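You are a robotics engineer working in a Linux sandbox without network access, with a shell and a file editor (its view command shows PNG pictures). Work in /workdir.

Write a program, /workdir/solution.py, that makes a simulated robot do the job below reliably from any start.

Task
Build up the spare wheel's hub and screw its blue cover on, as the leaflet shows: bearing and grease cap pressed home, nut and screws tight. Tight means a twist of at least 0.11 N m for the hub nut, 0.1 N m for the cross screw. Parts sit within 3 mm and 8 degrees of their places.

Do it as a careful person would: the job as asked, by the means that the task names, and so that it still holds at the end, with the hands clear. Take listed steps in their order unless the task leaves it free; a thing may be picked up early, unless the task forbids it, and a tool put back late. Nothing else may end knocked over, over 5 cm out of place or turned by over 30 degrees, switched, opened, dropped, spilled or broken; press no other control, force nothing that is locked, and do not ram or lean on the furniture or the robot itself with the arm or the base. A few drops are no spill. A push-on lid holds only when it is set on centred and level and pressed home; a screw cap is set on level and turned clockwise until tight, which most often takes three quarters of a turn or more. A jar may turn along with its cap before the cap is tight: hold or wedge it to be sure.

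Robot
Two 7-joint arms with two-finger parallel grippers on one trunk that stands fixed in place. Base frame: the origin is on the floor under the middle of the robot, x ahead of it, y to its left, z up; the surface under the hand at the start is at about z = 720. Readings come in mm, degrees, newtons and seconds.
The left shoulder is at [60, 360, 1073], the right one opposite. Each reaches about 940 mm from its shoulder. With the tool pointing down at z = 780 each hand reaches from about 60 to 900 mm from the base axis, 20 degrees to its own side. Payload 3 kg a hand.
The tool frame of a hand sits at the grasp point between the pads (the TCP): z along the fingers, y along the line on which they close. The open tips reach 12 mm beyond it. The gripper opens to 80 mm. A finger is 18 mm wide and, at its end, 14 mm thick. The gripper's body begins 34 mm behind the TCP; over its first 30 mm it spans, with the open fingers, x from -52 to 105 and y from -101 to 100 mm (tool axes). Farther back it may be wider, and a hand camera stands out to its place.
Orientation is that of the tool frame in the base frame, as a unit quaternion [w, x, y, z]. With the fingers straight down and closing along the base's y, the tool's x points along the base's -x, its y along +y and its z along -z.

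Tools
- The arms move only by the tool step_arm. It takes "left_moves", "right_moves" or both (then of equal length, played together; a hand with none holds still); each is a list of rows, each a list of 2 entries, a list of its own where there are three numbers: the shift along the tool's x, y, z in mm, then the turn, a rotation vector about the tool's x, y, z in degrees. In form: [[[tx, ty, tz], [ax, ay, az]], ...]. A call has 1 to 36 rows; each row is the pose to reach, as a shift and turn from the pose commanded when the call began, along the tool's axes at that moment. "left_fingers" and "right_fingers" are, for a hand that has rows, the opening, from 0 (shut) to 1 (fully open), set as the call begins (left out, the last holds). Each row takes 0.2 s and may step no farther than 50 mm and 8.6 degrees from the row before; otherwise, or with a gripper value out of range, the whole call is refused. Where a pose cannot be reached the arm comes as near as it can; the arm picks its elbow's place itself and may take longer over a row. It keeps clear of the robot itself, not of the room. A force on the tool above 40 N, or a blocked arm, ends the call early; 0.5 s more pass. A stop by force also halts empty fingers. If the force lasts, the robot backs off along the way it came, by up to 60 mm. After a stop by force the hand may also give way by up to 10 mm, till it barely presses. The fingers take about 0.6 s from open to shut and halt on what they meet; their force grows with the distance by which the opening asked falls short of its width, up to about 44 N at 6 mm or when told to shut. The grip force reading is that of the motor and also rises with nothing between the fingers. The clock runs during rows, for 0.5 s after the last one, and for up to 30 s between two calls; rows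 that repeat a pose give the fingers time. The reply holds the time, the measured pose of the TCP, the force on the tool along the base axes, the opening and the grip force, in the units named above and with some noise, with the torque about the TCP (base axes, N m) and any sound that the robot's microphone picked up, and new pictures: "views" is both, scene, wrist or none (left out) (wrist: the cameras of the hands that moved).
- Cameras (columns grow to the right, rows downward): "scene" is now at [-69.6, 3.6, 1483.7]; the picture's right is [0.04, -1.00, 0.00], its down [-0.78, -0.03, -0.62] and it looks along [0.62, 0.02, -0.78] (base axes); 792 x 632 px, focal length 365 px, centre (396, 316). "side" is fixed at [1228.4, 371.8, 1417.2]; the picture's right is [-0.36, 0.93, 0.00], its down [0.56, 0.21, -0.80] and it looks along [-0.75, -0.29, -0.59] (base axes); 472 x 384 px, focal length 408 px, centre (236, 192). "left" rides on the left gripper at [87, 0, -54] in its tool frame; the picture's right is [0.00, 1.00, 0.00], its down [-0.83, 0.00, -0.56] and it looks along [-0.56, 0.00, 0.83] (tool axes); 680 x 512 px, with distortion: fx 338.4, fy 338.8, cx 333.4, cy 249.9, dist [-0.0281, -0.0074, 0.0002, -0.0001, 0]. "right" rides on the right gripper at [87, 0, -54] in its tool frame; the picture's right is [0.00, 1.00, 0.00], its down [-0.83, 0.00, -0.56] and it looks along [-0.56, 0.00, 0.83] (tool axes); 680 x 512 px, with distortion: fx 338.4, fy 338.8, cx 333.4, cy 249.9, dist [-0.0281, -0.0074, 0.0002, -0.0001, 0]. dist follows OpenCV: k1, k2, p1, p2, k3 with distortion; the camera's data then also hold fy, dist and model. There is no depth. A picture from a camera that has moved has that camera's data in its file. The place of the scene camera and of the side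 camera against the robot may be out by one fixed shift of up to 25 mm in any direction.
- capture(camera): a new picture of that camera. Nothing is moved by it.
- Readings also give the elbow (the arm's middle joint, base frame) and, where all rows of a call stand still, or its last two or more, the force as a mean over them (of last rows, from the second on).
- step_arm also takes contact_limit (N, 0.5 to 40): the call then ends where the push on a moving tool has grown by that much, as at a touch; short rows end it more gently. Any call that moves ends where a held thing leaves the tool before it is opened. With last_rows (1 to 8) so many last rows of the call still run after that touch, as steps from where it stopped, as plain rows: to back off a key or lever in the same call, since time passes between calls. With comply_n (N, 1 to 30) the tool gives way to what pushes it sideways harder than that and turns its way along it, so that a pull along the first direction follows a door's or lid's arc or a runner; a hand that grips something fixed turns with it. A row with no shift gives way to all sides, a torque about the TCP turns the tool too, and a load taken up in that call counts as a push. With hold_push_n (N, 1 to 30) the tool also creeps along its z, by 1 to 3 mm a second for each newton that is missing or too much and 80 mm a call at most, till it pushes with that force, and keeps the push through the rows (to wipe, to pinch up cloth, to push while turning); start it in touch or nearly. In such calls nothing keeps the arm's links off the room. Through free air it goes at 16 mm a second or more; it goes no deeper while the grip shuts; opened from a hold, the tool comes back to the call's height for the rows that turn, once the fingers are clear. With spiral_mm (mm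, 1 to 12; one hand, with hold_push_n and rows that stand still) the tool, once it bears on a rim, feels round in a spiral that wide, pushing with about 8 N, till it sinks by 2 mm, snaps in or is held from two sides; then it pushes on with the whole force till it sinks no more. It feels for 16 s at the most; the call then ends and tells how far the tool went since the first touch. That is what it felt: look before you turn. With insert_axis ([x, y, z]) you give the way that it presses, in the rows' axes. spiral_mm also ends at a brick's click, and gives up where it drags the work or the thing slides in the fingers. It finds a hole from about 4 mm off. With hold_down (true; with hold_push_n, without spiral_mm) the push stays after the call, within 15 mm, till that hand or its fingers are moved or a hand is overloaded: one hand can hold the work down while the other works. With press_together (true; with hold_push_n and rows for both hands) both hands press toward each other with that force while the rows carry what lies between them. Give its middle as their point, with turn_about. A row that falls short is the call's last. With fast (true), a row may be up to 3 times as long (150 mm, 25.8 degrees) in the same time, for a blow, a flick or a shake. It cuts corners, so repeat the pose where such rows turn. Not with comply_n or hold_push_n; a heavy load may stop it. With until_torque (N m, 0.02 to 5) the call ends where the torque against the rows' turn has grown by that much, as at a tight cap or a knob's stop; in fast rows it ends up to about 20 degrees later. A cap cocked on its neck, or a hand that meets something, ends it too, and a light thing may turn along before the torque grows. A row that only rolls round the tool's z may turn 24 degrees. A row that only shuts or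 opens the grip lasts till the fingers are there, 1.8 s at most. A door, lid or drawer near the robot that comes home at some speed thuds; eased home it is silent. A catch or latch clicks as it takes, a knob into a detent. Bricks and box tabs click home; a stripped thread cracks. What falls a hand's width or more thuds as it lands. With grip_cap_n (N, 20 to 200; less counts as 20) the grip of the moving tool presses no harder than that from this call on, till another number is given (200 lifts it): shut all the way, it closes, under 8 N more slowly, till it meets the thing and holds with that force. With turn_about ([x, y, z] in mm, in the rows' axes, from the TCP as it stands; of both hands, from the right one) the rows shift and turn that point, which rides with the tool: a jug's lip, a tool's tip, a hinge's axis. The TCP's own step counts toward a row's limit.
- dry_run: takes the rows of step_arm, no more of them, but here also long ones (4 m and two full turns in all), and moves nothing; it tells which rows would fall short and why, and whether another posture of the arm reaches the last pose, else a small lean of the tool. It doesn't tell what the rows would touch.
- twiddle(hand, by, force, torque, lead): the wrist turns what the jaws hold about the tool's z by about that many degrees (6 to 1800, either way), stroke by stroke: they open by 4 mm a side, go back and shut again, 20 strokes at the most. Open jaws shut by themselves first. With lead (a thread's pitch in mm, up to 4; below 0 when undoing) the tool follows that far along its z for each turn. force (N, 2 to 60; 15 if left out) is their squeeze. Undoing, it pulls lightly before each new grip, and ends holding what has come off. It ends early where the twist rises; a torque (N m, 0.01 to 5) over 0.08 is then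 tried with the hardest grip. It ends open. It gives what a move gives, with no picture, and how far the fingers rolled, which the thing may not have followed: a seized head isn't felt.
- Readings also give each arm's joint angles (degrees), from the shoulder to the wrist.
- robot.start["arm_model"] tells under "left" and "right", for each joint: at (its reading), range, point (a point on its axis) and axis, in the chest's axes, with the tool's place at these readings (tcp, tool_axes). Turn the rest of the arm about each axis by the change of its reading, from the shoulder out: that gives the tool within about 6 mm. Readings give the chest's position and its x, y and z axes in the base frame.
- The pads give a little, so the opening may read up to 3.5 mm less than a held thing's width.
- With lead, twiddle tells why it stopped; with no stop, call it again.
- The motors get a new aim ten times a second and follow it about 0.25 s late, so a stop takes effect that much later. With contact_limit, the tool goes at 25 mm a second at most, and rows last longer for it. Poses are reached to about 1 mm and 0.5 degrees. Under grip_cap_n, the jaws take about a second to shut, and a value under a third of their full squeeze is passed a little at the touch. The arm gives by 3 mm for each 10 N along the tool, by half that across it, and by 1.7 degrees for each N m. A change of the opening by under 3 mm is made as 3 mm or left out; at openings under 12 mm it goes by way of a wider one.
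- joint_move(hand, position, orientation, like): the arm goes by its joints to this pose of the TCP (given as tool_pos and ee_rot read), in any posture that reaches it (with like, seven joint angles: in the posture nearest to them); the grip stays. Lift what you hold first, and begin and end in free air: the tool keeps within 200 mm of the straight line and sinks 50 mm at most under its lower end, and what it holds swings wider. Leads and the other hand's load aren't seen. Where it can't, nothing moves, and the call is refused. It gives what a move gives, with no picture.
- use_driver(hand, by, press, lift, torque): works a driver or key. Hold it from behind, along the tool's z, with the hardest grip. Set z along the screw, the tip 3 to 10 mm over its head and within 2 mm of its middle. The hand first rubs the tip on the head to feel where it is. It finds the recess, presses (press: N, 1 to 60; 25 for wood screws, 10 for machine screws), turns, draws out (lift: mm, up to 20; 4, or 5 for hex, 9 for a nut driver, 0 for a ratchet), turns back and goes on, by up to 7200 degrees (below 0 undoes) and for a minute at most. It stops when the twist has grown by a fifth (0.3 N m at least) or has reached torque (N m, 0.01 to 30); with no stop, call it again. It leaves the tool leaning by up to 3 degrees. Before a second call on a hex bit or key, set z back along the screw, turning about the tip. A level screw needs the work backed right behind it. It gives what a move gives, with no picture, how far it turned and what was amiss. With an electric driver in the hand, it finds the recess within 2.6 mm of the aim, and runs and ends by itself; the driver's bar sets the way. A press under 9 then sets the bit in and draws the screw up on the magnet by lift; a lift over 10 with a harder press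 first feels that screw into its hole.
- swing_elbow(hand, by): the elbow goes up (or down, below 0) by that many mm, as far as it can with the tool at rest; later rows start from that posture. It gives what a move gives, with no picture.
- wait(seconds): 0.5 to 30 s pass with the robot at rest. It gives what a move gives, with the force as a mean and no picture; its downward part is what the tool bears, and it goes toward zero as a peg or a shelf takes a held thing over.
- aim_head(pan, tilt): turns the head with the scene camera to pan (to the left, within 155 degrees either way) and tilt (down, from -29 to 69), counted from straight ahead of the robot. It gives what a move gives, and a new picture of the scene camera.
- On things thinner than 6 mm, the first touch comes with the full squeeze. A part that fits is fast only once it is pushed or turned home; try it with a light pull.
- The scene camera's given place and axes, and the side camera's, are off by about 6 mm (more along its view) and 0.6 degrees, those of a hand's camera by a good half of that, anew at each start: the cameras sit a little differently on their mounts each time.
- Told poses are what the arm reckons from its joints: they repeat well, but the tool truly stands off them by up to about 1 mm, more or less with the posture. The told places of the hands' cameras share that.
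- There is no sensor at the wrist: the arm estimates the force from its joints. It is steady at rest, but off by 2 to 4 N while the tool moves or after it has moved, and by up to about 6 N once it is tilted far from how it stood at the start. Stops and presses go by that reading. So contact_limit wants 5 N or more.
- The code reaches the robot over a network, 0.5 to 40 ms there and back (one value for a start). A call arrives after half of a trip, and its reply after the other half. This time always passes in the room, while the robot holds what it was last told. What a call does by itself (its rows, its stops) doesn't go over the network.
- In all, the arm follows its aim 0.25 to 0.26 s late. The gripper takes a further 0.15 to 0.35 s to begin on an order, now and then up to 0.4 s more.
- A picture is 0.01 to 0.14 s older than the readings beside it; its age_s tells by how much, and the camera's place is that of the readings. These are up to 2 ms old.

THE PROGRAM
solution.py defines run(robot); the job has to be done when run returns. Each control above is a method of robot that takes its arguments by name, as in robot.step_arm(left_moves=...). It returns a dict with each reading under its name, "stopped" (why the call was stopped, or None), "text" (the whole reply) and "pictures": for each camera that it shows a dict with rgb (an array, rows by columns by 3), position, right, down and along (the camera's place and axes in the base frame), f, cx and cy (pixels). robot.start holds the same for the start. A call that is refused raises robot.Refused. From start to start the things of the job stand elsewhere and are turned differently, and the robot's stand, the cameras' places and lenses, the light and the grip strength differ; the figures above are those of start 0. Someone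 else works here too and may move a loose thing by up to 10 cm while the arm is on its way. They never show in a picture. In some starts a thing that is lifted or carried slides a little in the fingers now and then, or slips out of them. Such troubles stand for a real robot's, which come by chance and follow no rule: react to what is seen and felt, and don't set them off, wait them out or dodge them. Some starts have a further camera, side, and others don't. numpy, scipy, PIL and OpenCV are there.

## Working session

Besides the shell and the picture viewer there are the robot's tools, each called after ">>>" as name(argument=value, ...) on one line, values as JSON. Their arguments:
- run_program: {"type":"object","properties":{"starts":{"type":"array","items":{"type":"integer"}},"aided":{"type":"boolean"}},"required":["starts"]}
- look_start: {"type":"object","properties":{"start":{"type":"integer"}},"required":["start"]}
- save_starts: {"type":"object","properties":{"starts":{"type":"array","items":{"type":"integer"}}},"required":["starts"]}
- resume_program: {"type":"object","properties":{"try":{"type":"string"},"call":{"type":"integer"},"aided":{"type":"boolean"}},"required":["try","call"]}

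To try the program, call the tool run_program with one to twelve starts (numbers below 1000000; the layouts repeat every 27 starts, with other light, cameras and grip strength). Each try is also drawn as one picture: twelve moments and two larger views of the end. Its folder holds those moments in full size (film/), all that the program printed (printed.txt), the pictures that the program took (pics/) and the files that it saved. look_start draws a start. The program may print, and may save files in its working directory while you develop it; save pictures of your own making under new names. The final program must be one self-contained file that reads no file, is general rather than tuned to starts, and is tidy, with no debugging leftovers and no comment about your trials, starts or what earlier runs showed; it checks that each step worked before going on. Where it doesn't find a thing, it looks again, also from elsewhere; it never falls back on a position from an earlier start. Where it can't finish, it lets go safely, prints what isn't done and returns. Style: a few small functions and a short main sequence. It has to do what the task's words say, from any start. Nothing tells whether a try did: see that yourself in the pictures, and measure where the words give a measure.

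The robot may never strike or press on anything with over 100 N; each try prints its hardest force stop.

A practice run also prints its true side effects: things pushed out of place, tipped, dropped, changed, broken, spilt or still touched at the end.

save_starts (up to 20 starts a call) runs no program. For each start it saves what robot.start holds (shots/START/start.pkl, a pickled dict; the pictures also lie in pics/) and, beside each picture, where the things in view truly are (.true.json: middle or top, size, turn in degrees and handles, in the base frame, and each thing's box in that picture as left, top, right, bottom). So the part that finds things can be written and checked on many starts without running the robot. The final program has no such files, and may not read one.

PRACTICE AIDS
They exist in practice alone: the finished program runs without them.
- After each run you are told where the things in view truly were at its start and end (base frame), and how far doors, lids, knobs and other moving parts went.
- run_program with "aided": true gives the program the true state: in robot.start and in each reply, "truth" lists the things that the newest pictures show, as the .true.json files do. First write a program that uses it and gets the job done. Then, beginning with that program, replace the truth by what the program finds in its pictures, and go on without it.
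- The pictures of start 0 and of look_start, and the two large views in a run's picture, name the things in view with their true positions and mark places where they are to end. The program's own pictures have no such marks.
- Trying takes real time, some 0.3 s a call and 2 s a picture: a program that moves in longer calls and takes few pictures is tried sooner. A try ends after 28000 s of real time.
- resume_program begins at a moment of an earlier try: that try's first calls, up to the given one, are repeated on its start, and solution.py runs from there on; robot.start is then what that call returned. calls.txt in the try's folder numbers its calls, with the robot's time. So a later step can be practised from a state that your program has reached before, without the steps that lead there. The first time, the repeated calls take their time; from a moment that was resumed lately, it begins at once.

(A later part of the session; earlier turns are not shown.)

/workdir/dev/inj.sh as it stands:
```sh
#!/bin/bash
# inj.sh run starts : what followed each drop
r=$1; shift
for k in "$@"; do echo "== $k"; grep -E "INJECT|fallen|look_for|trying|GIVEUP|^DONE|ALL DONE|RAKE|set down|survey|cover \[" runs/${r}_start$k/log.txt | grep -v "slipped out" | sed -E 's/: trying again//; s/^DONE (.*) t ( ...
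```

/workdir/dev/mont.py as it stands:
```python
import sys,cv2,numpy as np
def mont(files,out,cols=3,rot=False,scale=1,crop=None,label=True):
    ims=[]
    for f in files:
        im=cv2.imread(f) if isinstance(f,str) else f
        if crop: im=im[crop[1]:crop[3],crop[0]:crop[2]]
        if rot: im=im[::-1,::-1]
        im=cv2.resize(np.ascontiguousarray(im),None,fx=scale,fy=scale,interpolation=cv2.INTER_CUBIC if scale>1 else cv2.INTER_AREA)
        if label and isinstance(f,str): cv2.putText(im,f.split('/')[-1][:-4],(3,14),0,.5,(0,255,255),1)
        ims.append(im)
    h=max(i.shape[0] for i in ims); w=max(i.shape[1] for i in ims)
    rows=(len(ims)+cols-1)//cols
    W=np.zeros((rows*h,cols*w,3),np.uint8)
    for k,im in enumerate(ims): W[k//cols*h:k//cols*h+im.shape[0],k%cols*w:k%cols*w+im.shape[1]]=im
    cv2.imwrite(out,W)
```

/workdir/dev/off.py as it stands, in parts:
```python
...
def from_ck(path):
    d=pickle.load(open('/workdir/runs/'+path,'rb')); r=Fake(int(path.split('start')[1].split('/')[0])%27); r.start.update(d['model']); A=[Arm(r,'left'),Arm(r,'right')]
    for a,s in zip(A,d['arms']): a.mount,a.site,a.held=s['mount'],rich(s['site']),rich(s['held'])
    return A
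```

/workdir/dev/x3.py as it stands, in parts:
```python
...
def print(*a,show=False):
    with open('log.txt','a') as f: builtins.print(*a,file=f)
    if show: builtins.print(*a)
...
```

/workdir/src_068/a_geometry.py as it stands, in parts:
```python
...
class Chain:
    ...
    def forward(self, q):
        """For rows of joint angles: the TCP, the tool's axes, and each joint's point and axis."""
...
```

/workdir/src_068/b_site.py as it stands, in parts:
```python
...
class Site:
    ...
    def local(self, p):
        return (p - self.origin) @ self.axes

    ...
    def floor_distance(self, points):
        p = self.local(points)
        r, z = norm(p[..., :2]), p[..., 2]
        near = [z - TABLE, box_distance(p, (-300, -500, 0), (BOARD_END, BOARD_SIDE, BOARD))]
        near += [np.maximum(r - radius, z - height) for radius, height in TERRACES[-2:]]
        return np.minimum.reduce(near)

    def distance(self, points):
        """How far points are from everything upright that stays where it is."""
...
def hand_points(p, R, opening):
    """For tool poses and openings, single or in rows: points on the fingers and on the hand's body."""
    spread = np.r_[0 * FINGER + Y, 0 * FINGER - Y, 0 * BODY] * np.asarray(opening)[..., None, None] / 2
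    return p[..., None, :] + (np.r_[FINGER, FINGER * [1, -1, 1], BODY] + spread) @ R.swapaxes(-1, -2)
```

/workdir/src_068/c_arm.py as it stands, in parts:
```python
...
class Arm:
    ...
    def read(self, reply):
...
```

```bash
cd /workdir; W=2000 dev/inj.sh 069 43 46 53 34 38 42 | grep -v "^\[measure\|^\[seat" | cut -c1-2000
```

```text
== 43
survey; put-True; L [cap(80,329|0|1.14)/0];INJECT grease cap [-59. 99. 887.]; fallen (cap[42, 90, 803]|84, 0.69) truth [(45, 89, 804, 90)]; L [screwdriver(-99,309|86|1.19)/0];RAKE cap[42, 90, 803]|84 [[13, 119], [68, 53]]; L [screwdriver(-102,306|86|1.21)/0]; fallen (cap[45, 87, 806]|84, 0.65) truth [(47, 86, 804, 90)];RAKE cap[45, 87, 806]|84 [[10, 119], [65, 53]]; L [screwdriver(-102,311|86|1.23)/0]; fallen (cap[45, 87, 805]|85, 0.65) truth [(47, 86, 804, 90)]; L [screwdriver(-99,310|86|1.22)/0];RAKE cap[45, 87, 805]|85 [[75, 53], [11, 107]];the left arm was stopped on its way; L [screwdriver(-105,299|87|17)/157]; L [screwdriver(-98,312|86|1.30)/157];survey; L [cap(253,131|90|0.81)/90];the grease cap lies elsewhere; L [screwdriver(-98,312|86|1.29)/157];the screwdriver lies elsewhere;RAKE cap[254, 131, 745]|90 [[243, 162], [234, 112]]; L [cap(253,160|90|19)/90];RAKE cap[254, 160, 745]|90 [[243, 125], [234, 179]];GIVEUP press the grease cap on too many calls;
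== 46
survey;INJECT grease cap [ 20. 31. 890.]; fallen (cap[-41, 57, 806]|86, 0.77) truth [(-40, 57, 808, 89)];RAKE cap[-41, 57, 806]|86 [[-85, 60], [2, 76]]; L [screwdriver(-96,309|87|1.35)/0]; fallen (cap[15, 93, 802]|89, 0.77) truth [(16, 93, 804, 90)];RAKE cap[15, 93, 802]|89 [[29, 114], [-39, 75]]; L [screwdriver(-95,309|87|1.34)/0]; fallen (cap[-44, 78, 805]|90, 0.64) truth [(-43, 78, 804, 90)];RAKE cap[-44, 78, 805]|90 [[-85, 61], [-18, 118]]; L [screwdriver(-96,310|86|1.32)/0]; fallen (cap[-41, 77, 805]|90, 0.65) truth [(-40, 78, 805, 90)];RAKE cap[-41, 77, 805]|90 [[-35, 111], [-80, 34]]; L [screwdriver(-96,308|87|1.34)/0]; fallen (cap[-57, -14, 808]|90, 0.61) truth [(-56, -14, 808, 90)]; put-True; L [cap(66,273|0|1.40)/180];the grease cap is upside down; put-False; L [cap(59,269|179|1.52)/180]; put-False; L [cap(92,365|90|1.22)/90]; L [cap(92,364|90|1.28)/90];the grease cap lies elsewhere;GIVEUP press the grease cap on too many calls;
== 53
survey;INJECT grease cap [-61. 69. 889.]; fallen (cap[-79, 88, 839]|15, 16) truth [(-80, 87, 840, 17)]; put-True; L [cap(79,340|0|1.11)/0]; L [cap(90,274|8|1.31)/17]; put-True; L [cap(82,341|0|1.15)/0];[press the grease cap on 255];
INJECT rubber bush [ 0. 20. 870.]; fallen (bush[2, 50, 788]|0, 0.77) truth [(2, 49, 788, 0)];INJECT rubber bush [-16. 36. 876.]; fallen (bush[-28, 62, 788]|0, 0.8) truth [(-28, 61, 788, 0), (2, 49, 788, 0)];[seat bush 1 371];
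 put-True; L [bush(89,341|0|1.71)/0];[seat bush 3 477];
 put-True; L [bush(89,340|0|1.75)/0];[seat bush 4 543];
 cover [ 15. -364.8 756.9]; cover [ 0.6 0.3 823.3];[fit the cover 547];
INJECT screw [-37. 65. 871.]; fallen (screw[-48, 83, 829]|80, 0.59) truth [(-48, 82, 828, 80)]; put-True;INJECT screw [ 17. 31. 876.]; fallen (screw[30, 45, 841]|80, 0.69) truth [(-48, 82, 828, 80), (30, 44, 841, 74)]; put-True;[put screw 1 in 768];
 put-True;[put screw 2 in 850];
 put-False; L [screw(91,340|80|1.38)/80]; put-True;[put screw 3 in 959];
a finger met something beside the screw; fallen (screw[-49, 81, 829]|80, 0.56) truth [(-48, 80, 828, 80)];a finger met something beside the screw;survey; put-True; L [nut(90,340|0|1.61)/0]; put-True; L [spacer(160,340|0|1.72)/0]; L [screw(335,311|80|0.78)/0];the screw lies elsewhere; L [screw(311,284|26|0.78)/0];the screw lies elsewhere; L [screw(412,294|80|0.99)/0];the screw lies elsewhere;RAKE screw[412, 294, 725]|80 [[398, 283], [413, 295]]; L [screw(361,221|80|0.58)/0];RAKE screw[362, 222, 725]|80 None; L [screwdriver(-97,316|86|1.39)/22]; fallen (screw[-73, -76, 835]|179, 0.45) truth [(-48, 80, 828, 80)];the fingers missed the screw; fallen (screw[-49, 81, 829]|80, 0.57) truth [(-48, 80, 828, 80)];a finger met something beside the screw;survey; L [screw(-248,-306|80|0.82)/0];the screw lies elsewhere;the fingers missed the screw; L [screw(-245,-259|80|0.88)/0];the left arm found no way;the left arm found no way;the left arm found no way;the left arm found no way; L [screw(-245,-149|179|0.84)/0];the screw lies elsewhere; L [screw(-248,-263|80|0.87)/0];the screw lies elsewhere;the fingers missed the screw; L [screw(-245,-150|179|0.84)/0];GIVEUP put screw 4 in too many calls;
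== 34
survey;INJECT grease cap [ 97. 71. 873.]; fallen (cap[94, 7, 805]|83, 0.58) truth [(96, 9, 804, 90)]; put-True; L [cap(79,369|0|1.12)/0];[press the grease cap on 201];
INJECT rubber bush [114. 71. 883.]; fallen (bush[85, 59, 784]|0, 0.81) truth [(85, 59, 784, 0)];INJECT rubber bush [ 14. 31. 867.]; fallen (bush[19, 39, 788]|0, 0.72) truth [(19, 40, 788, 0), (85, 59, 784, 0)];[seat bush 1 305];
 put-True; L [bush(60,329|0|1.54)/0];[seat bush 3 399];
RAKE bush[85, 59, 784]|0 [[92, 76], [92, 10]]; L [screwdriver(-98,315|86|1.26)/22]; fallen (bush[81, 55, 784]|0, 0.87) truth [(81, 56, 784, 0)];RAKE bush[81, 55, 784]|0 [[90, 71], [79, 6]]; L [screwdriver(-97,307|87|1.27)/22]; fallen (bush[81, 55, 784]|0, 0.87) truth [(81, 56, 784, 0)]; L [screwdriver(-97,307|86|1.30)/22];the screwdriver lies elsewhere;RAKE bush[81, 55, 784]|0 [[91, 71], [79, 6]]; L [screwdriver(-98,313|86|1.29)/22]; fallen (bush[75, 51, 784]|0, 0.93) truth [(75, 52, 784, 0)]; put-True; L [bush(60,329|0|1.53)/0];[seat bush 4 913];
 cover [ 14.6 -365.3 756.7]; cover [ 1.3 -0.5 824.2]; cover [ 0.6 0.9 823.7]; cover [ -0.6 0.3 823.2];[fit the cover 917];
INJECT screw [ 6. 12. 878.]; fallen (screw[32, 103, 829]|80, 0.66) truth [(33, 104, 828, 81)];INJECT screw [ 4. 24. 864.]; fallen (screw[3, 35, 842]|80, 0.67) truth [(3, 36, 842, 77), (33, 104, 828, 81)]; put-False; L [screw(61,330|80|1.37)/80]; put-True;[put screw 1 in 1197];
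 put-False; L [screw(29,323|80|1.49)/80]; put-False; L [screw(180,279|80|1.44)/80]; put-True;[put screw 2 in 1330];
 put-False; L [screw(179,279|80|1.52)/81]; put-True; L [screw(22,277|80|1.50)/80]; put-False; L [screw(179,278|80|1.39)/80]; put-True; fallen (screw[89, -79, 827]|61, 0.48) truth [(3, 36, 842, 77)];the fingers missed the screw; fallen (screw[82, -84, 829]|62, 0.37) truth [(3, 36, 842, 77)];survey; put-True;[put screw 3 in 1653];
 put-False; L [screw(179,279|80|1.36)/80]; put-False; L [screw(180,279|80|1.39)/80]; put-True;GIVEUP put screw 4 in too many calls;
== 38
survey;INJECT grease cap [-16. 98. 885.]; fallen (cap[-5, 40, 804]|14, 0.95) truth [(-6, 40, 806, 170)]; put-True; L [cap(149,351|0|18)/180];the grease cap is upside down; put-False; L [cap(150,349|179|1.10)/180]; L [cap(154,406|179|1.23)/180];the grease cap lies elsewhere; put-False; L [cap(155,351|90|0.92)/90]; put-True; L [cap(150,351|0|12)/0]; L [cap(142,196|90|0.88)/90];RAKE cap[143, 197, 757]|90 [[111, 190], [165, 200]]; L [cap(185,195|90|1.26)/90];RAKE cap[185, 195, 757]|90 [[155, 195], [208, 195]]; L [cap(281,191|0|1.23)/180]; L [screwdriver(-94,311|86|1.33)/0]; L [cap(285,188|0|15)/180];the grease cap is upside down; put-False; L [cap(149,350|179|1.10)/180]; put-False; L [cap(155,347|90|19)/90]; put-True; L [cap(154,347|0|17)/0];[press the grease cap on 662];
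INJECT rubber bush [ 38. 103. 884.]; fallen (bush[23, 73, 785]|10, 0.82) truth [(23, 72, 786, 163)]; L [bush(39,243|90|1.59)/90];INJECT rubber bush [-57. 37. 871.]; fallen (bush[-79, 55, 784]|0, 0.85) truth [(-79, 54, 784, 0), (23, 72, 786, 163)];[seat bush 1 806];
 fallen (bush[45, 72, 787]|90, 0.86) truth [(-79, 54, 784, 0), (45, 72, 787, 90)]; L [bush(39,242|0|1.47)/180]; put-False; L [bush(79,330|90|1.63)/90]; put-True; L [bush(82,328|0|1.78)/180];[seat bush 2 993];
RAKE bush[40, 242, 737]|0 [[33, 230], [51, 261]]; L [bush(60,267|0|1.32)/180];RAKE bush[-79, 55, 784]|0 [[-93, 49], [-36, 82]]; L [screwdriver(-97,311|86|1.32)/22]; fallen (bush[-80, 55, 784]|0, 0.87) truth [(-79, 54, 784, 0)];[seat bush 3 1200];
RAKE bush[-80, 55, 784]|0 [[-93, 49], [-36, 82]]; L [screwdriver(-97,308|86|1.31)/22]; fallen (bush[-75, 55, 784]|0, 0.9) truth [(-75, 54, 784, 0)]; put-True; L [bush(80,329|0|1.79)/0];[seat bush 4 1400];
 cover [ 14.9 -365. 757.1]; cover [ -0.6 0. 823.3];[fit the cover 1404];
INJECT screw [ 26. 115. 878.]; fallen (screw[23, 116, 833]|25, 0.6) truth [(26, 111, 835, 0)];INJECT screw [ 94. 80. 879.]; fallen (screw[115, 98, 826]|102, 0.65) truth [(26, 111, 835, 0), (115, 97, 826, 94)];[put screw 1 in 1552];
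 put-True; L [screw(-10,261|80|1.12)/46];the screw lies elsewhere; put-False; L [screw(80,329|80|1.45)/80]; put-True;[put screw 2 in 1710];
 put-False; L [screw(81,329|80|1.48)/81]; put-True;the left arm found no way; put-True;GIVEUP put screw 3 in too many calls;
== 42
survey;INJECT grease cap [ 37. 85. 867.]; fallen (cap[8, 47, 803]|0, 0.71) truth [(9, 48, 803, 180)]; put-True; L [cap(59,302|0|1.46)/180];the grease cap is upside down; put-False; L [cap(59,299|179|1.46)/180]; put-False; L [cap(63,303|90|0.92)/90]; put-True; L [cap(69,300|0|1.20)/0];[press the grease cap on 304];
INJECT rubber bush [-15. 19. 884.]; fallen (bush[-23, 29, 788]|0, 0.77) truth [(-22, 29, 788, 0)];INJECT rubber bush [ 11. 19. 874.]; fallen (bush[28, 47, 788]|0, 0.84) truth [(-22, 29, 788, 0), (29, 47, 788, 0)];[seat bush 1 415];
 put-True; L [bush(60,299|0|1.70)/0];[seat bush 2 491];
 put-True; L [bush(59,300|0|1.69)/0];[seat bush 3 559];
 put-True; L [bush(60,300|0|1.69)/0];[seat bush 4 623];
 cover [ 14.9 -364.9 756.6]; cover [ 0.2 0.1 822.9]; cover [ 0.2 1.1 822.4];[fit the cover 626];
INJECT screw [ 19. 103. 874.]; fallen (screw[19, 113, 829]|80, 0.68) truth [(20, 114, 828, 81)];a finger met something beside the screw; fallen (screw[19, 113, 829]|80, 0.69) truth [(20, 113, 828, 81)];a finger met something beside the screw;survey; put-False; L [screw(79,329|80|1.48)/80]; put-True;INJECT screw [ 2. 8. 884.]; fallen (screw[2, 27, 847]|28, 0.61) truth [(3, 27, 849, 29), (20, 113, 828, 81)]; put-True;[put screw 1 in 988];
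 put-False; L [screw(80,329|80|1.45)/80]; put-True;[put screw 2 in 1093];
 put-False; L [screw(80,330|80|1.43)/80]; put-True;[put screw 3 in 1187];
survey; L [screw(426,454|32|0.71)/0];the screw lies elsewhere; L [];the screw lies elsewhere; fallen (screw[19, 113, 829]|80, 0.68) truth [(20, 113, 828, 81)];a finger met something beside the screw; fallen (screw[19, 113, 829]|80, 0.66) truth [(20, 113, 828, 81)];a finger met something beside the screw;survey; L [screw(-260,-39|179|0.95)/0];the screw lies elsewhere; L [];the screw lies elsewhere; fallen (screw[19, 113, 829]|80, 0.66) truth [(20, 113, 828, 81)]; put-False; L [screw(79,330|80|1.49)/81]; put-True;[put screw 4 in 1547];
[lay the screwdriver back 1548];
[draw the hand back 1552];
ALL DONE t 1552.7 calls 1087;
```

```bash
cd /workdir; for k in 37 39 40 42 43; do echo "== $k"; grep -B3 -A1 "^STOP" runs/069_start$k/log.txt | grep -v "held thing\|POSTURE" | grep -B3 -A1 "^STOP" | cut -c1-330; done; grep -h "^STOP" runs/069_start*/log.txt | cut -d' ' -f4-12 | sort | uniq -c
```

```text
== 37
  take 318 bush[59, 368, 737]|0 sq 1 pitch 0 w 16.0
  again t 480.8 True bush(58,368|0|1.48) err [-0.3 -1.3  0. ]/0
STOP call 342 stopped in row 10 (left hand): the force on the tool passed its limit at 40 N (t left [363.1, 91.4, 826.2] [1.3, -0.1, 0.6] [15.6, 8.4, 23.5, 155.0, -10.4, 17.4, 93.6] seat_bush>lower>sink>feel>move>move>rows
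DONE seat bush 4 t 507.5 [([-74.1, 73.6, 816.1], 0, 64.0), ([72.8, -73.5, 816.1], 0, -90.0), ([73.9, 74.5, 816.1], 0, -27.0), ([-73.2, -72.4, 816.1], 0, -14.0)]
--
  look_for ['screw'] [ 60. 370. 736.] ['screw(60,370|80|1.35) err [ 0.2 -0.7  0.6]/81']
  take 621 screw[60, 371, 737]|80 sq 1 pitch 30 w 10.6
  again t 904.9 True screw(60,370|80|1.35) err [ 0.3 -0.8  0.6]/81
STOP call 631 stopped in row 3 (left hand): the arm was blocked (forearm on something outside) left [491.9, 521.5, 757.8] [1.3, 0.2, 0.1] [31.1, 41.2, -30.5, 145.3, 46.1, -13.6, 31.3] take>g>take>feel>move>move>rows
a finger met something beside the screw: trying again
  look_for ['screw'] [ 60. 371. 737.] ['screw(59,370|80|1.36) err [-0.2 -0.8  0.6]/81']
  take 639 screw[60, 371, 737]|80 sq 1 pitch 30 w 10.6
  again t 937.6 True screw(60,370|80|1.36) err [ 0.  -0.9  0.6]/81
STOP call 648 stopped in row 4 (left hand): the arm was blocked (forearm on something outside) left [494.0, 518.4, 768.2] [1.2, 1.0, -0.5] [33.7, 39.8, -32.8, 146.1, 46.5, -12.2, 31.1] take>g>take>feel>move>move>rows
a finger met something beside the screw: trying again
== 39
  again t 230.0 True cap(186,355|90|0.92) err [ 1.5 -0.   0.3]/90
  set down grease cap True
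STOP call 169 stopped (left hand): the force on the tool passed its limit at 40 N (the reading left [759.0, 394.2, 844.2] [0.6, -1.7, 0.5] [2.7, 43.6, -16.6, 95.6, 77.3, 57.7, 53.8] set_down>lower>hover>go>travel><genexpr>>by_joints
the left arm was stopped on its way: trying again
STOP call 170 stopped in row 2 (left hand): the arm was blocked; the commanded pose is now the left [759.3, 393.9, 847.3] [-0.5, 0.4, 0.0] [2.7, 43.2, -16.7, 95.7, 77.0, 57.9, 54.0] <module>>run>persist>recover>move>move>rows
  set down grease cap True
--
--
  again t 1379.6 True screw(70,351|80|1.39) err [ 0.4 -0.2  0.6]/80
  set down screw True
STOP call 936 stopped (left hand): the arm was blocked (forearm on something outside); the com left [591.4, 449.7, 799.1] [-0.4, 0.8, 1.4] [-33.6, 30.6, 15.3, 139.5, -28.4, -13.0, -3.8] set_down>lower>hover>go>travel><genexpr>>by_joints
the left arm was stopped on its way: trying again
  set down screw True
STOP call 938 stopped (left hand): the arm was blocked (forearm on something outside); the com left [592.0, 436.5, 839.2] [-0.9, 0.6, 0.5] [-42.7, 24.7, 26.0, 141.3, -30.5, -5.9, -2.3] set_down>lower>hover>go>travel><genexpr>>by_joints
the left arm was stopped on its way: trying again
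== 40
  tip False [ -2.8   0.6 173.9]
  tip False [ -2.8   0.6 173.9]
  tip False [ -2.8   0.6 176.4]
STOP call 539 stopped in row 12 (left hand): the arm was blocked; the commanded pose is now th left [473.0, 414.9, 843.6] [-1.7, -0.9, -0.2] [-43.6, 20.6, 51.0, 143.6, -75.5, 67.7, -22.8] rake_out>rake>g>stroke>move>move>rows
   tip [-65.6 477.4 768.8] F [-2.2 -2.9 -0.8] None 
--
  again t 899.2 False bush(-242,414|90|0.65) err [-209.   311.5  -44. ]/0
the rubber bush lies elsewhere: trying again
  take 586 bush[-267, 353, 740]|90 sq 1 pitch -5 w 16.0
STOP call 590 stopped (left hand): the arm was blocked (forearm on something outside); the com left [274.5, 417.6, 798.2] [2.0, -0.5, -0.6] [-42.3, 18.0, 37.8, 155.1, 144.8, -19.1, -147.5] take>g>take>go>travel><genexpr>>by_joints
the left arm was stopped on its way: trying again
STOP call 592 stopped in row 2 (left hand): the arm was blocked (forearm on something outside) left [274.6, 416.8, 799.7] [2.2, 0.2, -0.3] [-42.7, 17.8, 38.4, 155.0, 145.2, -19.4, -148.0] <module>>run>persist>recover>move>move>rows
  take 592 bush[-267, 353, 740]|90 sq 1 pitch 5 w 16.0
== 42
  set down screw True
  take 1058 screw[-5, 274, 743]|0 sq 1 pitch 0 w 10.6
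  again t 1523.5 True screw(-5,274|0|1.00) err [-1.5  0.6 -0. ]/0
STOP call 1080 stopped in row 12 (left hand): the force on the tool passed its limit at 40 N (t left [364.7, 45.4, 839.4] [0.7, -0.1, 1.7] [51.6, 9.0, -5.3, 149.4, 0.3, 21.5, -73.9] persist>insert_screw>sink>feel>move>move>rows
DONE put screw 4 in t 1547.7 [([75.2, 72.6, 822.0], 0, 45.0), ([75.3, -74.4, 822.0], 0, 123.0), ([-71.8, 72.5, 822.0], 0, 80.0), ([-71.7, -74.5, 822.0], 0, -39.0)]
== 43
--
   tip [ 43.2  61.4 819.3] F [ 1.1 -0.1 -2.3] None cap(36,90,105|90,-134)
  tip True [ -0.5  -0.7 175.6]
STOP call 305 stopped (left hand): the force on the tool passed its limit at 42 N (the reading left [517.2, 310.8, 998.3] [0.6, 1.0, 4.5] [7.4, -6.7, 0.3, 136.9, -6.0, 55.3, -47.0] lay_driver_back>lay_driver_down>swivel>go>travel><genexpr>>by_joints
the left arm was stopped on its way: trying again
      3 stopped (left hand): the arm was blocked (forearm on
      2 stopped (left hand): the force on the tool passed
     13 stopped (left hand): the held thing left the tool;
      1 stopped in row 10 (left hand): the force on
      1 stopped in row 12 (left hand): the arm was
      1 stopped in row 12 (left hand): the force on
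      2 stopped in row 2 (left hand): the arm was
      1 stopped in row 3 (left hand): the arm was
      3 stopped in row 3 (left hand): the held thing
      1 stopped in row 4 (left hand): the arm was
      2 stopped in row 4 (left hand): the held thing
```

```bash
cd /workdir; export OMP_NUM_THREADS=1 OPENBLAS_NUM_THREADS=1; cat > dev/q48.py <<'E'
exec(open('/workdir/dev/off.py').read())
import re
for run in sys.argv[1:]:
    run=run.split('/')[-1]
    try: lines=[l for l in open(f'runs/{run}/log.txt') if l.startswith('STOP') and ('blocked' in l or ('limit' in l and 'by_joints' in l)) and 'recover>move' not in l]
    except Exception: continue
    if not lines: continue
    try: L,R=from_ck(run+'/ck_1.pkl')
    except Exception: continue
    S=L.site
    for l in lines:
        q=np.array([eval(re.findall(r'\[.*?\]',l)[-1])]); A=L if ' left [' in l else R
        p,Rm,points,axes=A.chain.forward(q); o=axes[5]
        balls=np.array([points[3] + 60 * axes[3], points[3] - 60 * axes[3], points[5] + 30 * o, points[5] - 88 * o, (points[3] + points[5]) / 2, *(p - back * Rm[:, :, 2] for back in (150, 225))])[:,0]
        d=np.minimum(S.distance(balls),S.floor_distance(balls))-57; i=d.argmin()
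        print(run,l.split()[2],'forearm' if 'forearm' in l else 'blocked' if 'blocked' in l else 'force','tcp',S.local(p[0]).round(),'z',Rm[0,:,2].round(2).tolist(),'q',q[0].round(),'\n     d',d.round(),'ball',i,S.local(balls[i]).round(),'elbow',S.local(points[3][0]).round(),'wrist',S.local(points[5][0]).round(),'hand',S.distance(hand_points(p[0],Rm[0],30)).min().round())
E
python dev/q48.py runs/069_* runs/066_* runs/063_* runs/062_* 2>&1 | tail -50
```

```text
066_start37 328 force tcp [161. 339. 784.] z [-0.07, 0.06, -1.0] q [-15.  31.   0. 122.  -9.  30. -52.] 
     d [115. 231.  82. 117. 142.  97. 101.] ball 2 [ 84. 346. 997.] elbow [-151.  255. 1301.] wrist [ 88. 317. 995.] hand 43.0
066_start37 331 force tcp [162. 339. 784.] z [-0.06, 0.06, -1.0] q [-15.  31.   0. 122.  -9.  30. -52.] 
     d [114. 231.  82. 117. 142.  97. 102.] ball 2 [ 84. 346. 997.] elbow [-151.  256. 1301.] wrist [ 88. 317. 995.] hand 43.0
066_start37 339 force tcp [161. 340. 783.] z [-0.05, 0.06, -1.0] q [-14.  31.  -1. 123.  -8.  29. -53.] 
     d [117. 234.  83. 115. 144.  97. 102.] ball 2 [ 82. 345. 995.] elbow [-150.  252. 1301.] wrist [ 86. 316. 993.] hand 43.0
066_start37 342 force tcp [160. 339. 783.] z [-0.06, 0.06, -1.0] q [-14.  31.  -1. 123.  -8.  29. -52.] 
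     d [118. 234.  83. 115. 144.  98. 103.] ball 2 [ 82. 345. 996.] elbow [-151.  252. 1301.] wrist [ 86. 315. 994.] hand 42.0
066_start37 345 force tcp [162. 338. 784.] z [-0.07, 0.06, -1.0] q [-14.  31.  -0. 122.  -8.  30. -52.] 
     d [117. 234.  84. 117. 144.  99. 103.] ball 2 [ 85. 344. 997.] elbow [-150.  252. 1301.] wrist [ 89. 315. 995.] hand 43.0
066_start37 348 force tcp [162. 338. 783.] z [-0.07, 0.06, -1.0] q [-14.  31.  -0. 122.  -8.  30. -52.] 
     d [117. 233.  83. 116. 144.  99. 103.] ball 2 [ 85. 345. 997.] elbow [-150.  253. 1301.] wrist [ 88. 315. 995.] hand 42.0
066_start37 351 force tcp [161. 338. 783.] z [-0.07, 0.06, -1.0] q [-14.  31.  -0. 122.  -8.  30. -52.] 
     d [117. 233.  84. 116. 144.  99. 104.] ball 2 [ 84. 344. 997.] elbow [-150.  253. 1301.] wrist [ 88. 315. 995.] hand 42.0
066_start37 354 force tcp [161. 338. 783.] z [-0.06, 0.06, -1.0] q [-14.  31.  -0. 122.  -9.  30. -52.] 
     d [117. 233.  84. 115. 144. 100. 104.] ball 2 [ 84. 344. 997.] elbow [-150.  253. 1301.] wrist [ 87. 315. 995.] hand 42.0
066_start37 357 force tcp [160. 339. 783.] z [-0.07, 0.05, -1.0] q [-15.  31.   0. 122.  -8.  30. -52.] 
     d [115. 231.  82. 116. 142.  97. 101.] ball 2 [ 83. 346. 996.] elbow [-151.  255. 1301.] wrist [ 86. 316. 994.] hand 41.0
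066_start37 360 force tcp [160. 340. 784.] z [-0.06, 0.05, -1.0] q [-15.  31.   0. 122.  -8.  30. -52.] 
     d [114. 230.  81. 117. 141.  96. 100.] ball 2 [ 83. 347. 997.] elbow [-151.  256. 1301.] wrist [ 86. 317. 995.] hand 43.0
066_start37 363 force tcp [162. 340. 784.] z [-0.06, 0.06, -1.0] q [-15.  31.   0. 122.  -9.  29. -52.] 
     d [114. 230.  81. 117. 141.  96. 101.] ball 2 [ 83. 347. 997.] elbow [-151.  256. 1301.] wrist [ 87. 317. 995.] hand 44.0
066_start37 366 force tcp [161. 339. 783.] z [-0.07, 0.06, -1.0] q [-15.  31.   0. 122.  -9.  30. -52.] 
     d [114. 230.  81. 116. 142.  97. 102.] ball 2 [ 84. 347. 997.] elbow [-151.  256. 1301.] wrist [ 88. 317. 995.] hand 43.0
066_start37 369 force tcp [161. 339. 783.] z [-0.07, 0.06, -1.0] q [-15.  31.   0. 122.  -8.  30. -52.] 
     d [115. 231.  82. 116. 142.  97. 101.] ball 2 [ 83. 346. 997.] elbow [-151.  255. 1301.] wrist [ 87. 316. 995.] hand 42.0
066_start37 372 force tcp [161. 340. 784.] z [-0.06, 0.06, -1.0] q [-15.  31.   0. 122.  -9.  30. -52.] 
     d [115. 231.  82. 117. 142.  97. 102.] ball 2 [ 84. 346. 997.] elbow [-151.  255. 1301.] wrist [ 88. 317. 995.] hand 43.0
066_start37 375 force tcp [160. 339. 783.] z [-0.07, 0.06, -1.0] q [-15.  31.   0. 122.  -9.  30. -52.] 
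     d [115. 231.  82. 116. 142.  98. 102.] ball 2 [ 83. 346. 996.] elbow [-151.  255. 1301.] wrist [ 87. 316. 994.] hand 42.0
066_start37 378 force tcp [161. 340. 783.] z [-0.07, 0.06, -1.0] q [-15.  31.   0. 122.  -9.  30. -52.] 
     d [115. 231.  81. 116. 142.  98. 102.] ball 2 [ 85. 347. 997.] elbow [-151.  255. 1301.] wrist [ 88. 317. 995.] hand 42.0
066_start37 381 force tcp [161. 340. 784.] z [-0.06, 0.05, -1.0] q [-16.  31.   1. 122.  -9.  30. -52.] 
     d [113. 229.  81. 117. 141.  96. 100.] ball 2 [ 84. 347. 997.] elbow [-151.  257. 1301.] wrist [ 87. 318. 995.] hand 43.0
066_start40 735 forearm tcp [110. 353. 809.] z [0.25, 0.15, -0.96] q [-18.  30.   8. 124. -47.  14.  65.] 
     d [ 17. 135.  32. 125.  66.  98. 109.] ball 0 [-266.  411. 1301.] elbow [-255.  352. 1305.] wrist [-14. 372. 996.] hand 40.0
063_start22 963 forearm tcp [-100.  267.  812.] z [-0.0, -0.08, -1.0] q [-43.  18.  40. 150. -23.  18. -73.] 
     d [  5. 122.  90. 170.  91. 110. 143.] ball 0 [-381.  423. 1342.] elbow [-376.  364. 1354.] wrist [-183.  310. 1016.] hand 47.0
063_start22 1237 forearm tcp [-98. 266. 809.] z [0.0, -0.1, -0.99] q [-42.  18.  39. 150. -20.  17. -76.] 
     d [  5. 123.  90. 167.  92. 109. 140.] ball 0 [-378.  423. 1340.] elbow [-374.  364. 1352.] wrist [-184.  309. 1013.] hand 45.0
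063_start22 1310 forearm tcp [-98. 268. 816.] z [0.01, -0.06, -1.0] q [-40.  16.  38. 150. -21.  18. -74.] 
     d [ 16. 134.  93. 171.  98. 113. 146.] ball 0 [-383.  412. 1348.] elbow [-380.  353. 1358.] wrist [-184.  306. 1021.] hand 50.0
063_start22 1392 forearm tcp [-98. 264. 805.] z [0.01, -0.14, -0.99] q [-37.  18.  35. 150.  -9.  15. -85.] 
     d [ 14. 132.  97. 159. 100. 106. 133.] ball 0 [-372.  414. 1341.] elbow [-369.  355. 1352.] wrist [-187.  301. 1008.] hand 43.0
063_start22 1576 forearm tcp [-99. 266. 811.] z [0.01, -0.08, -1.0] q [-43.  18.  40. 150. -23.  18. -73.] 
     d [  5. 123.  90. 169.  91. 110. 143.] ball 0 [-380.  423. 1341.] elbow [-375.  364. 1353.] wrist [-184.  310. 1015.] hand 47.0
063_start22 1693 forearm tcp [-99. 274. 826.] z [0.01, 0.01, -1.0] q [-49.  16.  46. 149. -33.  22. -64.] 
     d [  6. 123.  89. 183.  90. 120. 155.] ball 0 [-393.  422. 1348.] elbow [-389.  364. 1360.] wrist [-179.  312. 1033.] hand 58.0
062_start17 936 force tcp [ 17. 359. 926.] z [0.53, -0.23, -0.82] q [ -5. -13.  -1. 161.  89.  16.  88.] 
     d [ 71. 190. 108. 100. 118.  34.  16.] ball 6 [-101.  412. 1110.] elbow [-369.  297. 1399.] wrist [ -98.  322. 1116.] hand -7.0
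```

```bash
cd /workdir; export OMP_NUM_THREADS=1 OPENBLAS_NUM_THREADS=1; python dev/q48.py runs/069_* 2>&1 | cut -c1-200
```

```text
069_start37 631 forearm tcp [ 55. 357. 758.] z [0.18, 0.47, -0.86] q [ 31.  41. -30. 145.  46. -14.  31.] 
     d [276. 364.  39.  -3. 202.  48.  83.] ball 3 [  7. 152. 876.] elbow [-131.   96. 1264.] wrist [-49. 216. 899.] hand 13.0
069_start37 648 forearm tcp [ 57. 354. 769.] z [0.19, 0.46, -0.87] q [ 34.  40. -33. 146.  46. -12.  31.] 
     d [281. 371.  47.   8. 211.  54.  92.] ball 3 [  8. 150. 888.] elbow [-140.   91. 1271.] wrist [-48. 214. 910.] hand 13.0
069_start39 169 force tcp [222. 280. 844.] z [0.33, -0.66, -0.67] q [  3.  44. -17.  96.  77.  58.  54.] 
     d [114. 230.  68.  94. 123.  49.  -0.] ball 6 [147. 428. 995.] elbow [-201.  256. 1247.] wrist [ 106.  353. 1022.] hand 37.0
069_start39 936 forearm tcp [ 55. 335. 799.] z [0.43, -0.08, -0.9] q [-34.  31.  15. 140. -28. -13.  -4.] 
     d [ 18. 130.  36. 102.  70.  80.  74.] ball 0 [-294.  410. 1296.] elbow [-274.  354. 1304.] wrist [-113.  362.  946.] hand 29.0
069_start39 938 forearm tcp [ 56. 322. 839.] z [0.42, -0.09, -0.9] q [-43.  25.  26. 141. -30.  -6.  -2.] 
     d [ 18. 130.  44. 135.  74.  93.  86.] ball 0 [-325.  410. 1318.] elbow [-306.  354. 1329.] wrist [-109.  354.  989.] hand 44.0
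069_start40 539 blocked tcp [-65. 349. 844.] z [0.01, 0.74, -0.67] q [-44.  21.  51. 144. -76.  68. -23.] 
     d [ 12. 127. 171. 156. 124.  72. 114.] ball 0 [-312.  416. 1334.] elbow [-318.  358. 1351.] wrist [-101.  249. 1042.] hand 53.0
069_start40 590 forearm tcp [-264.  352.  798.] z [-0.09, -0.01, -1.0] q [ -42.   18.   38.  155.  145.  -19. -148.] 
     d [  5. 122. 143.  39.  90.  74.  74.] ball 0 [-332.  423. 1342.] elbow [-326.  365. 1353.] wrist [-168.  312.  997.] hand 20.0
069_start43 305 force tcp [-19. 196. 998.] z [-0.08, 0.1, -0.99] q [  7.  -7.   0. 137.  -6.  55. -47.] 
     d [130. 249. 206. 322. 213. 247. 254.] ball 0 [-424.  298. 1397.] elbow [-432.  238. 1397.] wrist [ -88.  192. 1212.] hand 162.0
```

```bash
cd /workdir; rm -rf src_069; cp -r src src_069; grep -n "fittings\|POST\b" src/*.py | cut -c1-190; cat src/n_driver.py
```

```text
src/b_site.py:36:        self.fittings = [Part(kind, self.at(*place, DISC)) for kind, place in
src/b_site.py:37:                         [(HUB, (0, 0)), (VALVE, (0, -105.5)), *((POST, post) for post in POSTS)]]
src/c_arm.py:108:        near += [part.distance(hand) for part in self.site.parts + self.site.fittings]
src/d_parts.py:26:POST = Kind('post', 'grey', [(13, 0, 34), (8, 34, 43)])
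src/g_find.py:190:    for part in known + site.fittings:
src/g_find.py:223:    views = [view.without([] if site.fitted else site.fittings) for view in views]
src/h_grasp.py:100:    others = [other for other in (among or site.parts) + site.fittings if other.distance(part.centre) > 0]
src/i_stock.py:40:    known = [Part(POST, site.at(*post, FLANGE - 33)) for post in site.turned] if site.fitted else site.fittings[:1]
src/i_stock.py:57:    found = [part for part in found if part.apart_from(site.parts + site.fittings, max(6, .6 * kind.radius))
src/n_driver.py:21:    others = [other for other in site.parts + site.fittings if other is not part]
src/o_rake.py:57:    others = [other for other in site.parts + site.fittings if other is not part]
src/o_rake.py:78:    others = [other for other in site.parts + site.fittings if other is not part]


# ---------------------------------------------------------------- the screwdriver

HANDLE = 33.5


def tip_of(arm):
    return arm.held.offset + BLADE_TIP * arm.held.axis


def set_tip(arm, tip):
    arm.held.axis = unit(arm.held.pivot - tip)
    arm.held.offset = tip - BLADE_TIP * arm.held.axis


def driver_grasps(arm, part, alongs, pitches, yaws=(0,)):
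    """Free grasps on the screwdriver as it lies, this far from its collar; the best first. Fingers that come down
    askew to it turn it as they shut."""
    site, options = arm.site, []
    others = [other for other in site.parts + site.fittings if other is not part]
    for (along, pitch, roll), yaw in product(grid(alongs, pitches, (0, 8, 15, -8, -15)), yaws):
        R = turn(Z, yaw) @ frame(-part.axis, -Z) @ turn(X, roll) @ turn(Y, -pitch)
        middle, width, skew = part.centre + along * part.axis, HANDLE if along >= 0 else 5., (yaw + 90) % 180 - 90
        span = (width + 18 * abs(np.sin(np.radians(skew)))) / np.cos(np.radians(skew))
        low = site.floor_distance(toes(middle[None], R[None], np.array([span]))).min()
        depth, axis = max((1.2 - low) / -R[2, 2], 3), turn(Z, skew) @ part.axis
        if depth > 8.5 or span > 68:
            continue
        grasp = Grasp(Part(DRIVER, middle - along * axis, axis), middle - depth * R[:, 2], R, width, along >= 0)
        grasp.part, grasp.pivot, grasp.opening = part, depth * Z, span + 10
        if all(min(room(site, grasp.before(back), R, grasp.opening, others)) > 2.4 for back in (0, 20, 50)):
            tried = sum(norm(grasp.p - failed.p) + 20 * norm((R - failed.R).ravel()) < 3 for failed in site.failures)
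            cost = 5 * tried + depth / 2 + (abs(pitch) + abs(skew)) / 20 + abs(along - alongs[0]) / 10
            options.append((cost, grasp))
    options.sort(key=lambda option: option[0])
    for batch in range(0, len(options), 30):
        priced = [(cost + arm.effort(grasp.p, grasp.R) + arm.effort(grasp.before(50), grasp.R), grasp)
                  for cost, grasp in options[batch:batch + 30]]
        yield from (grasp for cost, grasp in sorted(priced, key=lambda option: option[0]) if np.isfinite(cost))


def clear_lane(site):
    """The screwdriver as it would lie on the free strip of board beside the screws' stands."""
    return Part(DRIVER, site.at(STANDS[0][0] - 65, 311, BOARD + 12.3), site.axes @ tilted(86.5, -90))


def homeward_grasp(arm, part, home):
    """Any grasp on the fallen screwdriver and a tool pose that lays it at its home; None if there is none."""
    for yaws in ((0, 180), (25, -25, 155, -155), (45, -45, 135, -135, 62, -62, 118, -118)):
        for grasp in driver_grasps(arm, part, (45, 60, 75, 0, -30, -60, -90), (0, 20, -20, 35, -35), yaws):
            R = frame(Z, home.axis) @ frame(Z, grasp.R @ grasp.axis).T @ grasp.R
            p = home.centre + Z - R @ grasp.offset
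            if room(arm.site, p, R, grasp.width + 10, [])[0] > 2.4 and np.isfinite(arm.effort(p, R)):
                grasp.pivot = None
                return grasp, (p, R)


def carry_driver_home(arm, part):
    """Moves the screwdriver from where it has fallen to where it lay."""
    home = arm.site.driver_home or clear_lane(arm.site)
    plan = homeward_grasp(arm, part, home)
    if not plan:
        raise GiveUp('the screwdriver is out of reach')
    take(arm, plan[0])
    lower(arm, plan[1], 8, 20)
    let_go(arm)
    look_for(arm, {DRIVER: 1}, home.centre)


def swivel_poses(arm, foot, R, first, last):
    """Tool poses that end with the axes R and keep the blade's tip on a foot, while the blade leans from a first to a
    last angle about R's y. The screwdriver then swivels between the pads. The first pose is a little way off."""
    pivot, blade, poses = arm.held.pivot, tip_of(arm) - arm.held.pivot, []
    for share, gap in zip(np.r_[0, np.linspace(0, 1, 12)], np.r_[25, np.zeros(12)]):
        axes = R @ turn(Y, (first - angle_about(Y, Z, blade)) * max(1 - 1.4 * share, 0))
        way = R @ turn(Y, first + share * (last - first)) @ Z
        poses.append((foot - (norm(blade) + gap) * way - axes @ pivot, axes))
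    return poses


def swivel(arm, foot, poses):
    """Tells whether the swivel ran to its end."""
    arm.go(*poses[0])
    arm.move(*poses[1], step=5, contact_limit=15)
    done = True
    for stretch in poses[2:4], poses[4:7], poses[7:]:
        arm.tuck_elbow()
        done = done and arm.follow(stretch, contact_limit=20)
    pivot, arm.held.measured = arm.held.pivot, False
    set_tip(arm, pivot + unit((foot - arm.p) @ arm.R - pivot) * norm(tip_of(arm) - pivot))
    return done


def point_down(arm):
    """Swivels the screwdriver till it points along the fingers, by leaning its blade lightly on the tyre's side."""
    site, options = arm.site, []
    for heading in np.arange(45., 100, 7.5):
        foot = site.at(0, 0, DISC - 4) + (TYRE + 2.5) * tilted(90, heading)
        poses = swivel_poses(arm, foot, facing(heading), 62, 0)
        clear = min(room(site, p, R, arm.opening, [])[0] for p, R in poses)
        effort = arm.effort(*poses[0]) + np.median([arm.effort(*pose) for pose in poses[4::4]])
        options.append((effort + (max(35 - clear, 0) / 10) ** 2, heading, foot, poses))
    _, heading, foot, poses = min(options)
    done = swivel(arm, foot, poses)
    arm.move(arm.p + 25 * tilted(80, heading), step=10)
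    if not done:
        raise Retry('the screwdriver did not swivel')


def take_driver(arm):
    """Brings the screwdriver into the hand, pointing along the fingers, unless it is there."""
    if not arm.held:
        part = parts_of(arm, DRIVER)[0]
        grasp = next(driver_grasps(arm, part, (60, 56), (0, 10, 20)), None)
        if not grasp:
            carry_driver_home(arm, part)
            raise Retry('the screwdriver lay badly')
        take(arm, grasp)
        arm.move(arm.p + 30 * Z, step=15)
    if arm.held.axis[2] > -.9:
        point_down(arm)
    if not arm.held.measured:
        measure_tip(arm)
    if abs(tip_of(arm)[0]) > 12:
        lay_driver_down(arm)
        raise Retry('the screwdriver sat askew in the hand')


def laying_plans(arm):
    """Places from the screwdriver's home to the open board, with a foot and the poses that lay it down there."""
    site, home, lane = arm.site, arm.site.driver_home, clear_lane(arm.site)
    for share in (0, .2, .4, .7, 1):
        part = Part(DRIVER, home.centre + share * (lane.centre - home.centre),
                    unit(home.axis + share * (lane.axis - home.axis)))
        for grasp in islice(driver_grasps(arm, part, (60,), (0, 10, 20)), 3):
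            foot = grasp.p + grasp.R @ (grasp.pivot - norm(tip_of(arm) - arm.held.pivot) * grasp.axis)
            foot[2], last = site.ground(foot) + 2, angle_about(Y, Z, -grasp.axis)
            poses = swivel_poses(arm, foot, grasp.R, last - 57, last - 1.8)
            if all(np.isfinite(arm.effort(*pose)) for pose in poses[:3] + poses[4::4]):
                yield part.centre, foot, poses


def lay_driver_down(arm):
    """Puts the held screwdriver down tip first, and lets it swivel down flat."""
    plan = next(laying_plans(arm), None)
    if not plan:
        raise GiveUp('there is no room to put the screwdriver down')
    swivel(arm, *plan[1:])
    let_go(arm)
    look_for(arm, {DRIVER: 1}, plan[0])


def at_home(site, part):
    home = site.driver_home
    return home and norm(part.centre - home.centre) < 25 and angle(part.axis, home.axis) < 15


def lay_driver_back(arm):
    """Sees to it that the screwdriver lies where it did."""
    site = arm.site
    if arm.held:
        lay_driver_down(arm)
    if site.driver_out and not at_home(site, parts_of(arm, DRIVER)[0]):
        carry_driver_home(arm, parts_of(arm, DRIVER)[0])
        if not at_home(site, parts_of(arm, DRIVER)[0]):
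            raise Retry('the screwdriver has rolled away')
    site.driver_out = False


def see_tip(arm, view, reach):
    """Finds the blade's tip in a picture, by the four sides of its black end. Tells whether they were clear."""
    pivot, blade = arm.held.pivot, tip_of(arm) - arm.held.pivot
    swings, sideways = grid(np.arange(-reach, reach, .2), np.arange(-4, 4, .2)).T
    tips = pivot + turn(Y, np.degrees(swings / norm(blade))) @ blade + sideways[:, None] * Y
    sides = ((grid((-2.5, -1.7, -.9), (-3,), (0,)), -Y), (grid((-2.5, -1.7, -.9), (3,), (0,)), Y),
             (grid((0,), (-2, -1.2, 1.2, 2), (0,)), X), (grid((-2.7,), (-1, 0, 1), (0,)), -X))

    def light(points):
        return sample(view.log.mean(2), view.project(arm.p + (tips[:, None] + points) @ arm.R.T)).mean(1)
    steps = np.array([light(side + .7 * out) - light(side - .7 * out) for side, out in sides])
    best = (np.sign(steps) * np.sqrt(np.abs(steps))).sum(0).argmax()
    if steps[:, best].min() > .04:
        set_tip(arm, tips[best])
        return True
    return False


def measure_tip(arm):
    """Finds the held driver's length by touching the board, and its tip in a picture."""
    place, R = free_places(arm.site)[0] * [1, 1, 0] + BOARD * Z, facing(angle_about(Z, Y, arm.R[:, 1]))
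    arm.go(place + 30 * Z - R @ tip_of(arm), R)
    view = arm.look()
    if not see_tip(arm, view, 12):
        see_tip(arm, view, 50)
    tip = tip_of(arm)
    arm.move(place + 12 * Z - R @ tip, R, step=10)
    if abs(tip[0]) < 12 and arm.feel(place - 14 * Z - R @ tip, step=1):
        set_tip(arm, np.r_[tip[:2], arm.p[2] - BOARD + .3])
    arm.move(arm.p + 12 * Z)
    see_tip(arm, arm.look(), 12)
    arm.held.measured = True


def aim_driver(arm, post):
    """Measures a screw's head and the driver's tip, and brings the tip over the head. Returns the head."""
    head, R = arm.site.at(*post, FLANGE + 4), facing(40)
    arm.go(head + 15 * Z + 18 * unit(arm.site.at(0, 0, head[2]) - head) - R @ tip_of(arm), R)
    view = arm.look()
    head = find_round(view, head - 2.5 * Z, 5.)[0] + 2.5 * Z
    see_tip(arm, view, 7)
    arm.move(head + 7 * Z - R @ tip_of(arm), R)
    arm.settle(head + 7 * Z - R @ tip_of(arm), R, .4, lever=tip_of(arm)[2])
    return head


def draw_out(arm, idle):
    """Lifts the driver out of a screw's head. A twist, read against the idle one, may wedge it there."""
    top = arm.p[2] + 18
    for attempt in range(9):
        twist = arm.moment[2] - idle
        if (abs(twist) < .25 or attempt % 3 == 2) and not arm.feel(arm.p + (top - arm.p[2]) * Z, force=10):
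            return
        arm.rows([[np.zeros(3), -2 * np.sign(arm.moment[2] - idle) * Z]] * 2, turn_about=tip_of(arm).tolist())
    raise GiveUp('the screwdriver is stuck in a screw')


def tighten(arm, post):
    """Drives a screw till the twist rises with the tip in its head."""
    for attempt in range(6):
        take_driver(arm)
        head, idle = aim_driver(arm, post), arm.moment[2]
        arm.read(arm.robot.use_driver(hand=arm.side, by=2400, press=12, lift=4, torque=.35))
        reach = arm.p + arm.R @ tip_of(arm) - head
        tight = 'twist has grown' in str(arm.stopped) and reach[2] < 0 and norm(reach[:2]) < 5
        draw_out(arm, idle)
        if tight:
            return
        if attempt % 2:
            measure_tip(arm)
    raise GiveUp('a screw does not get tight')
```

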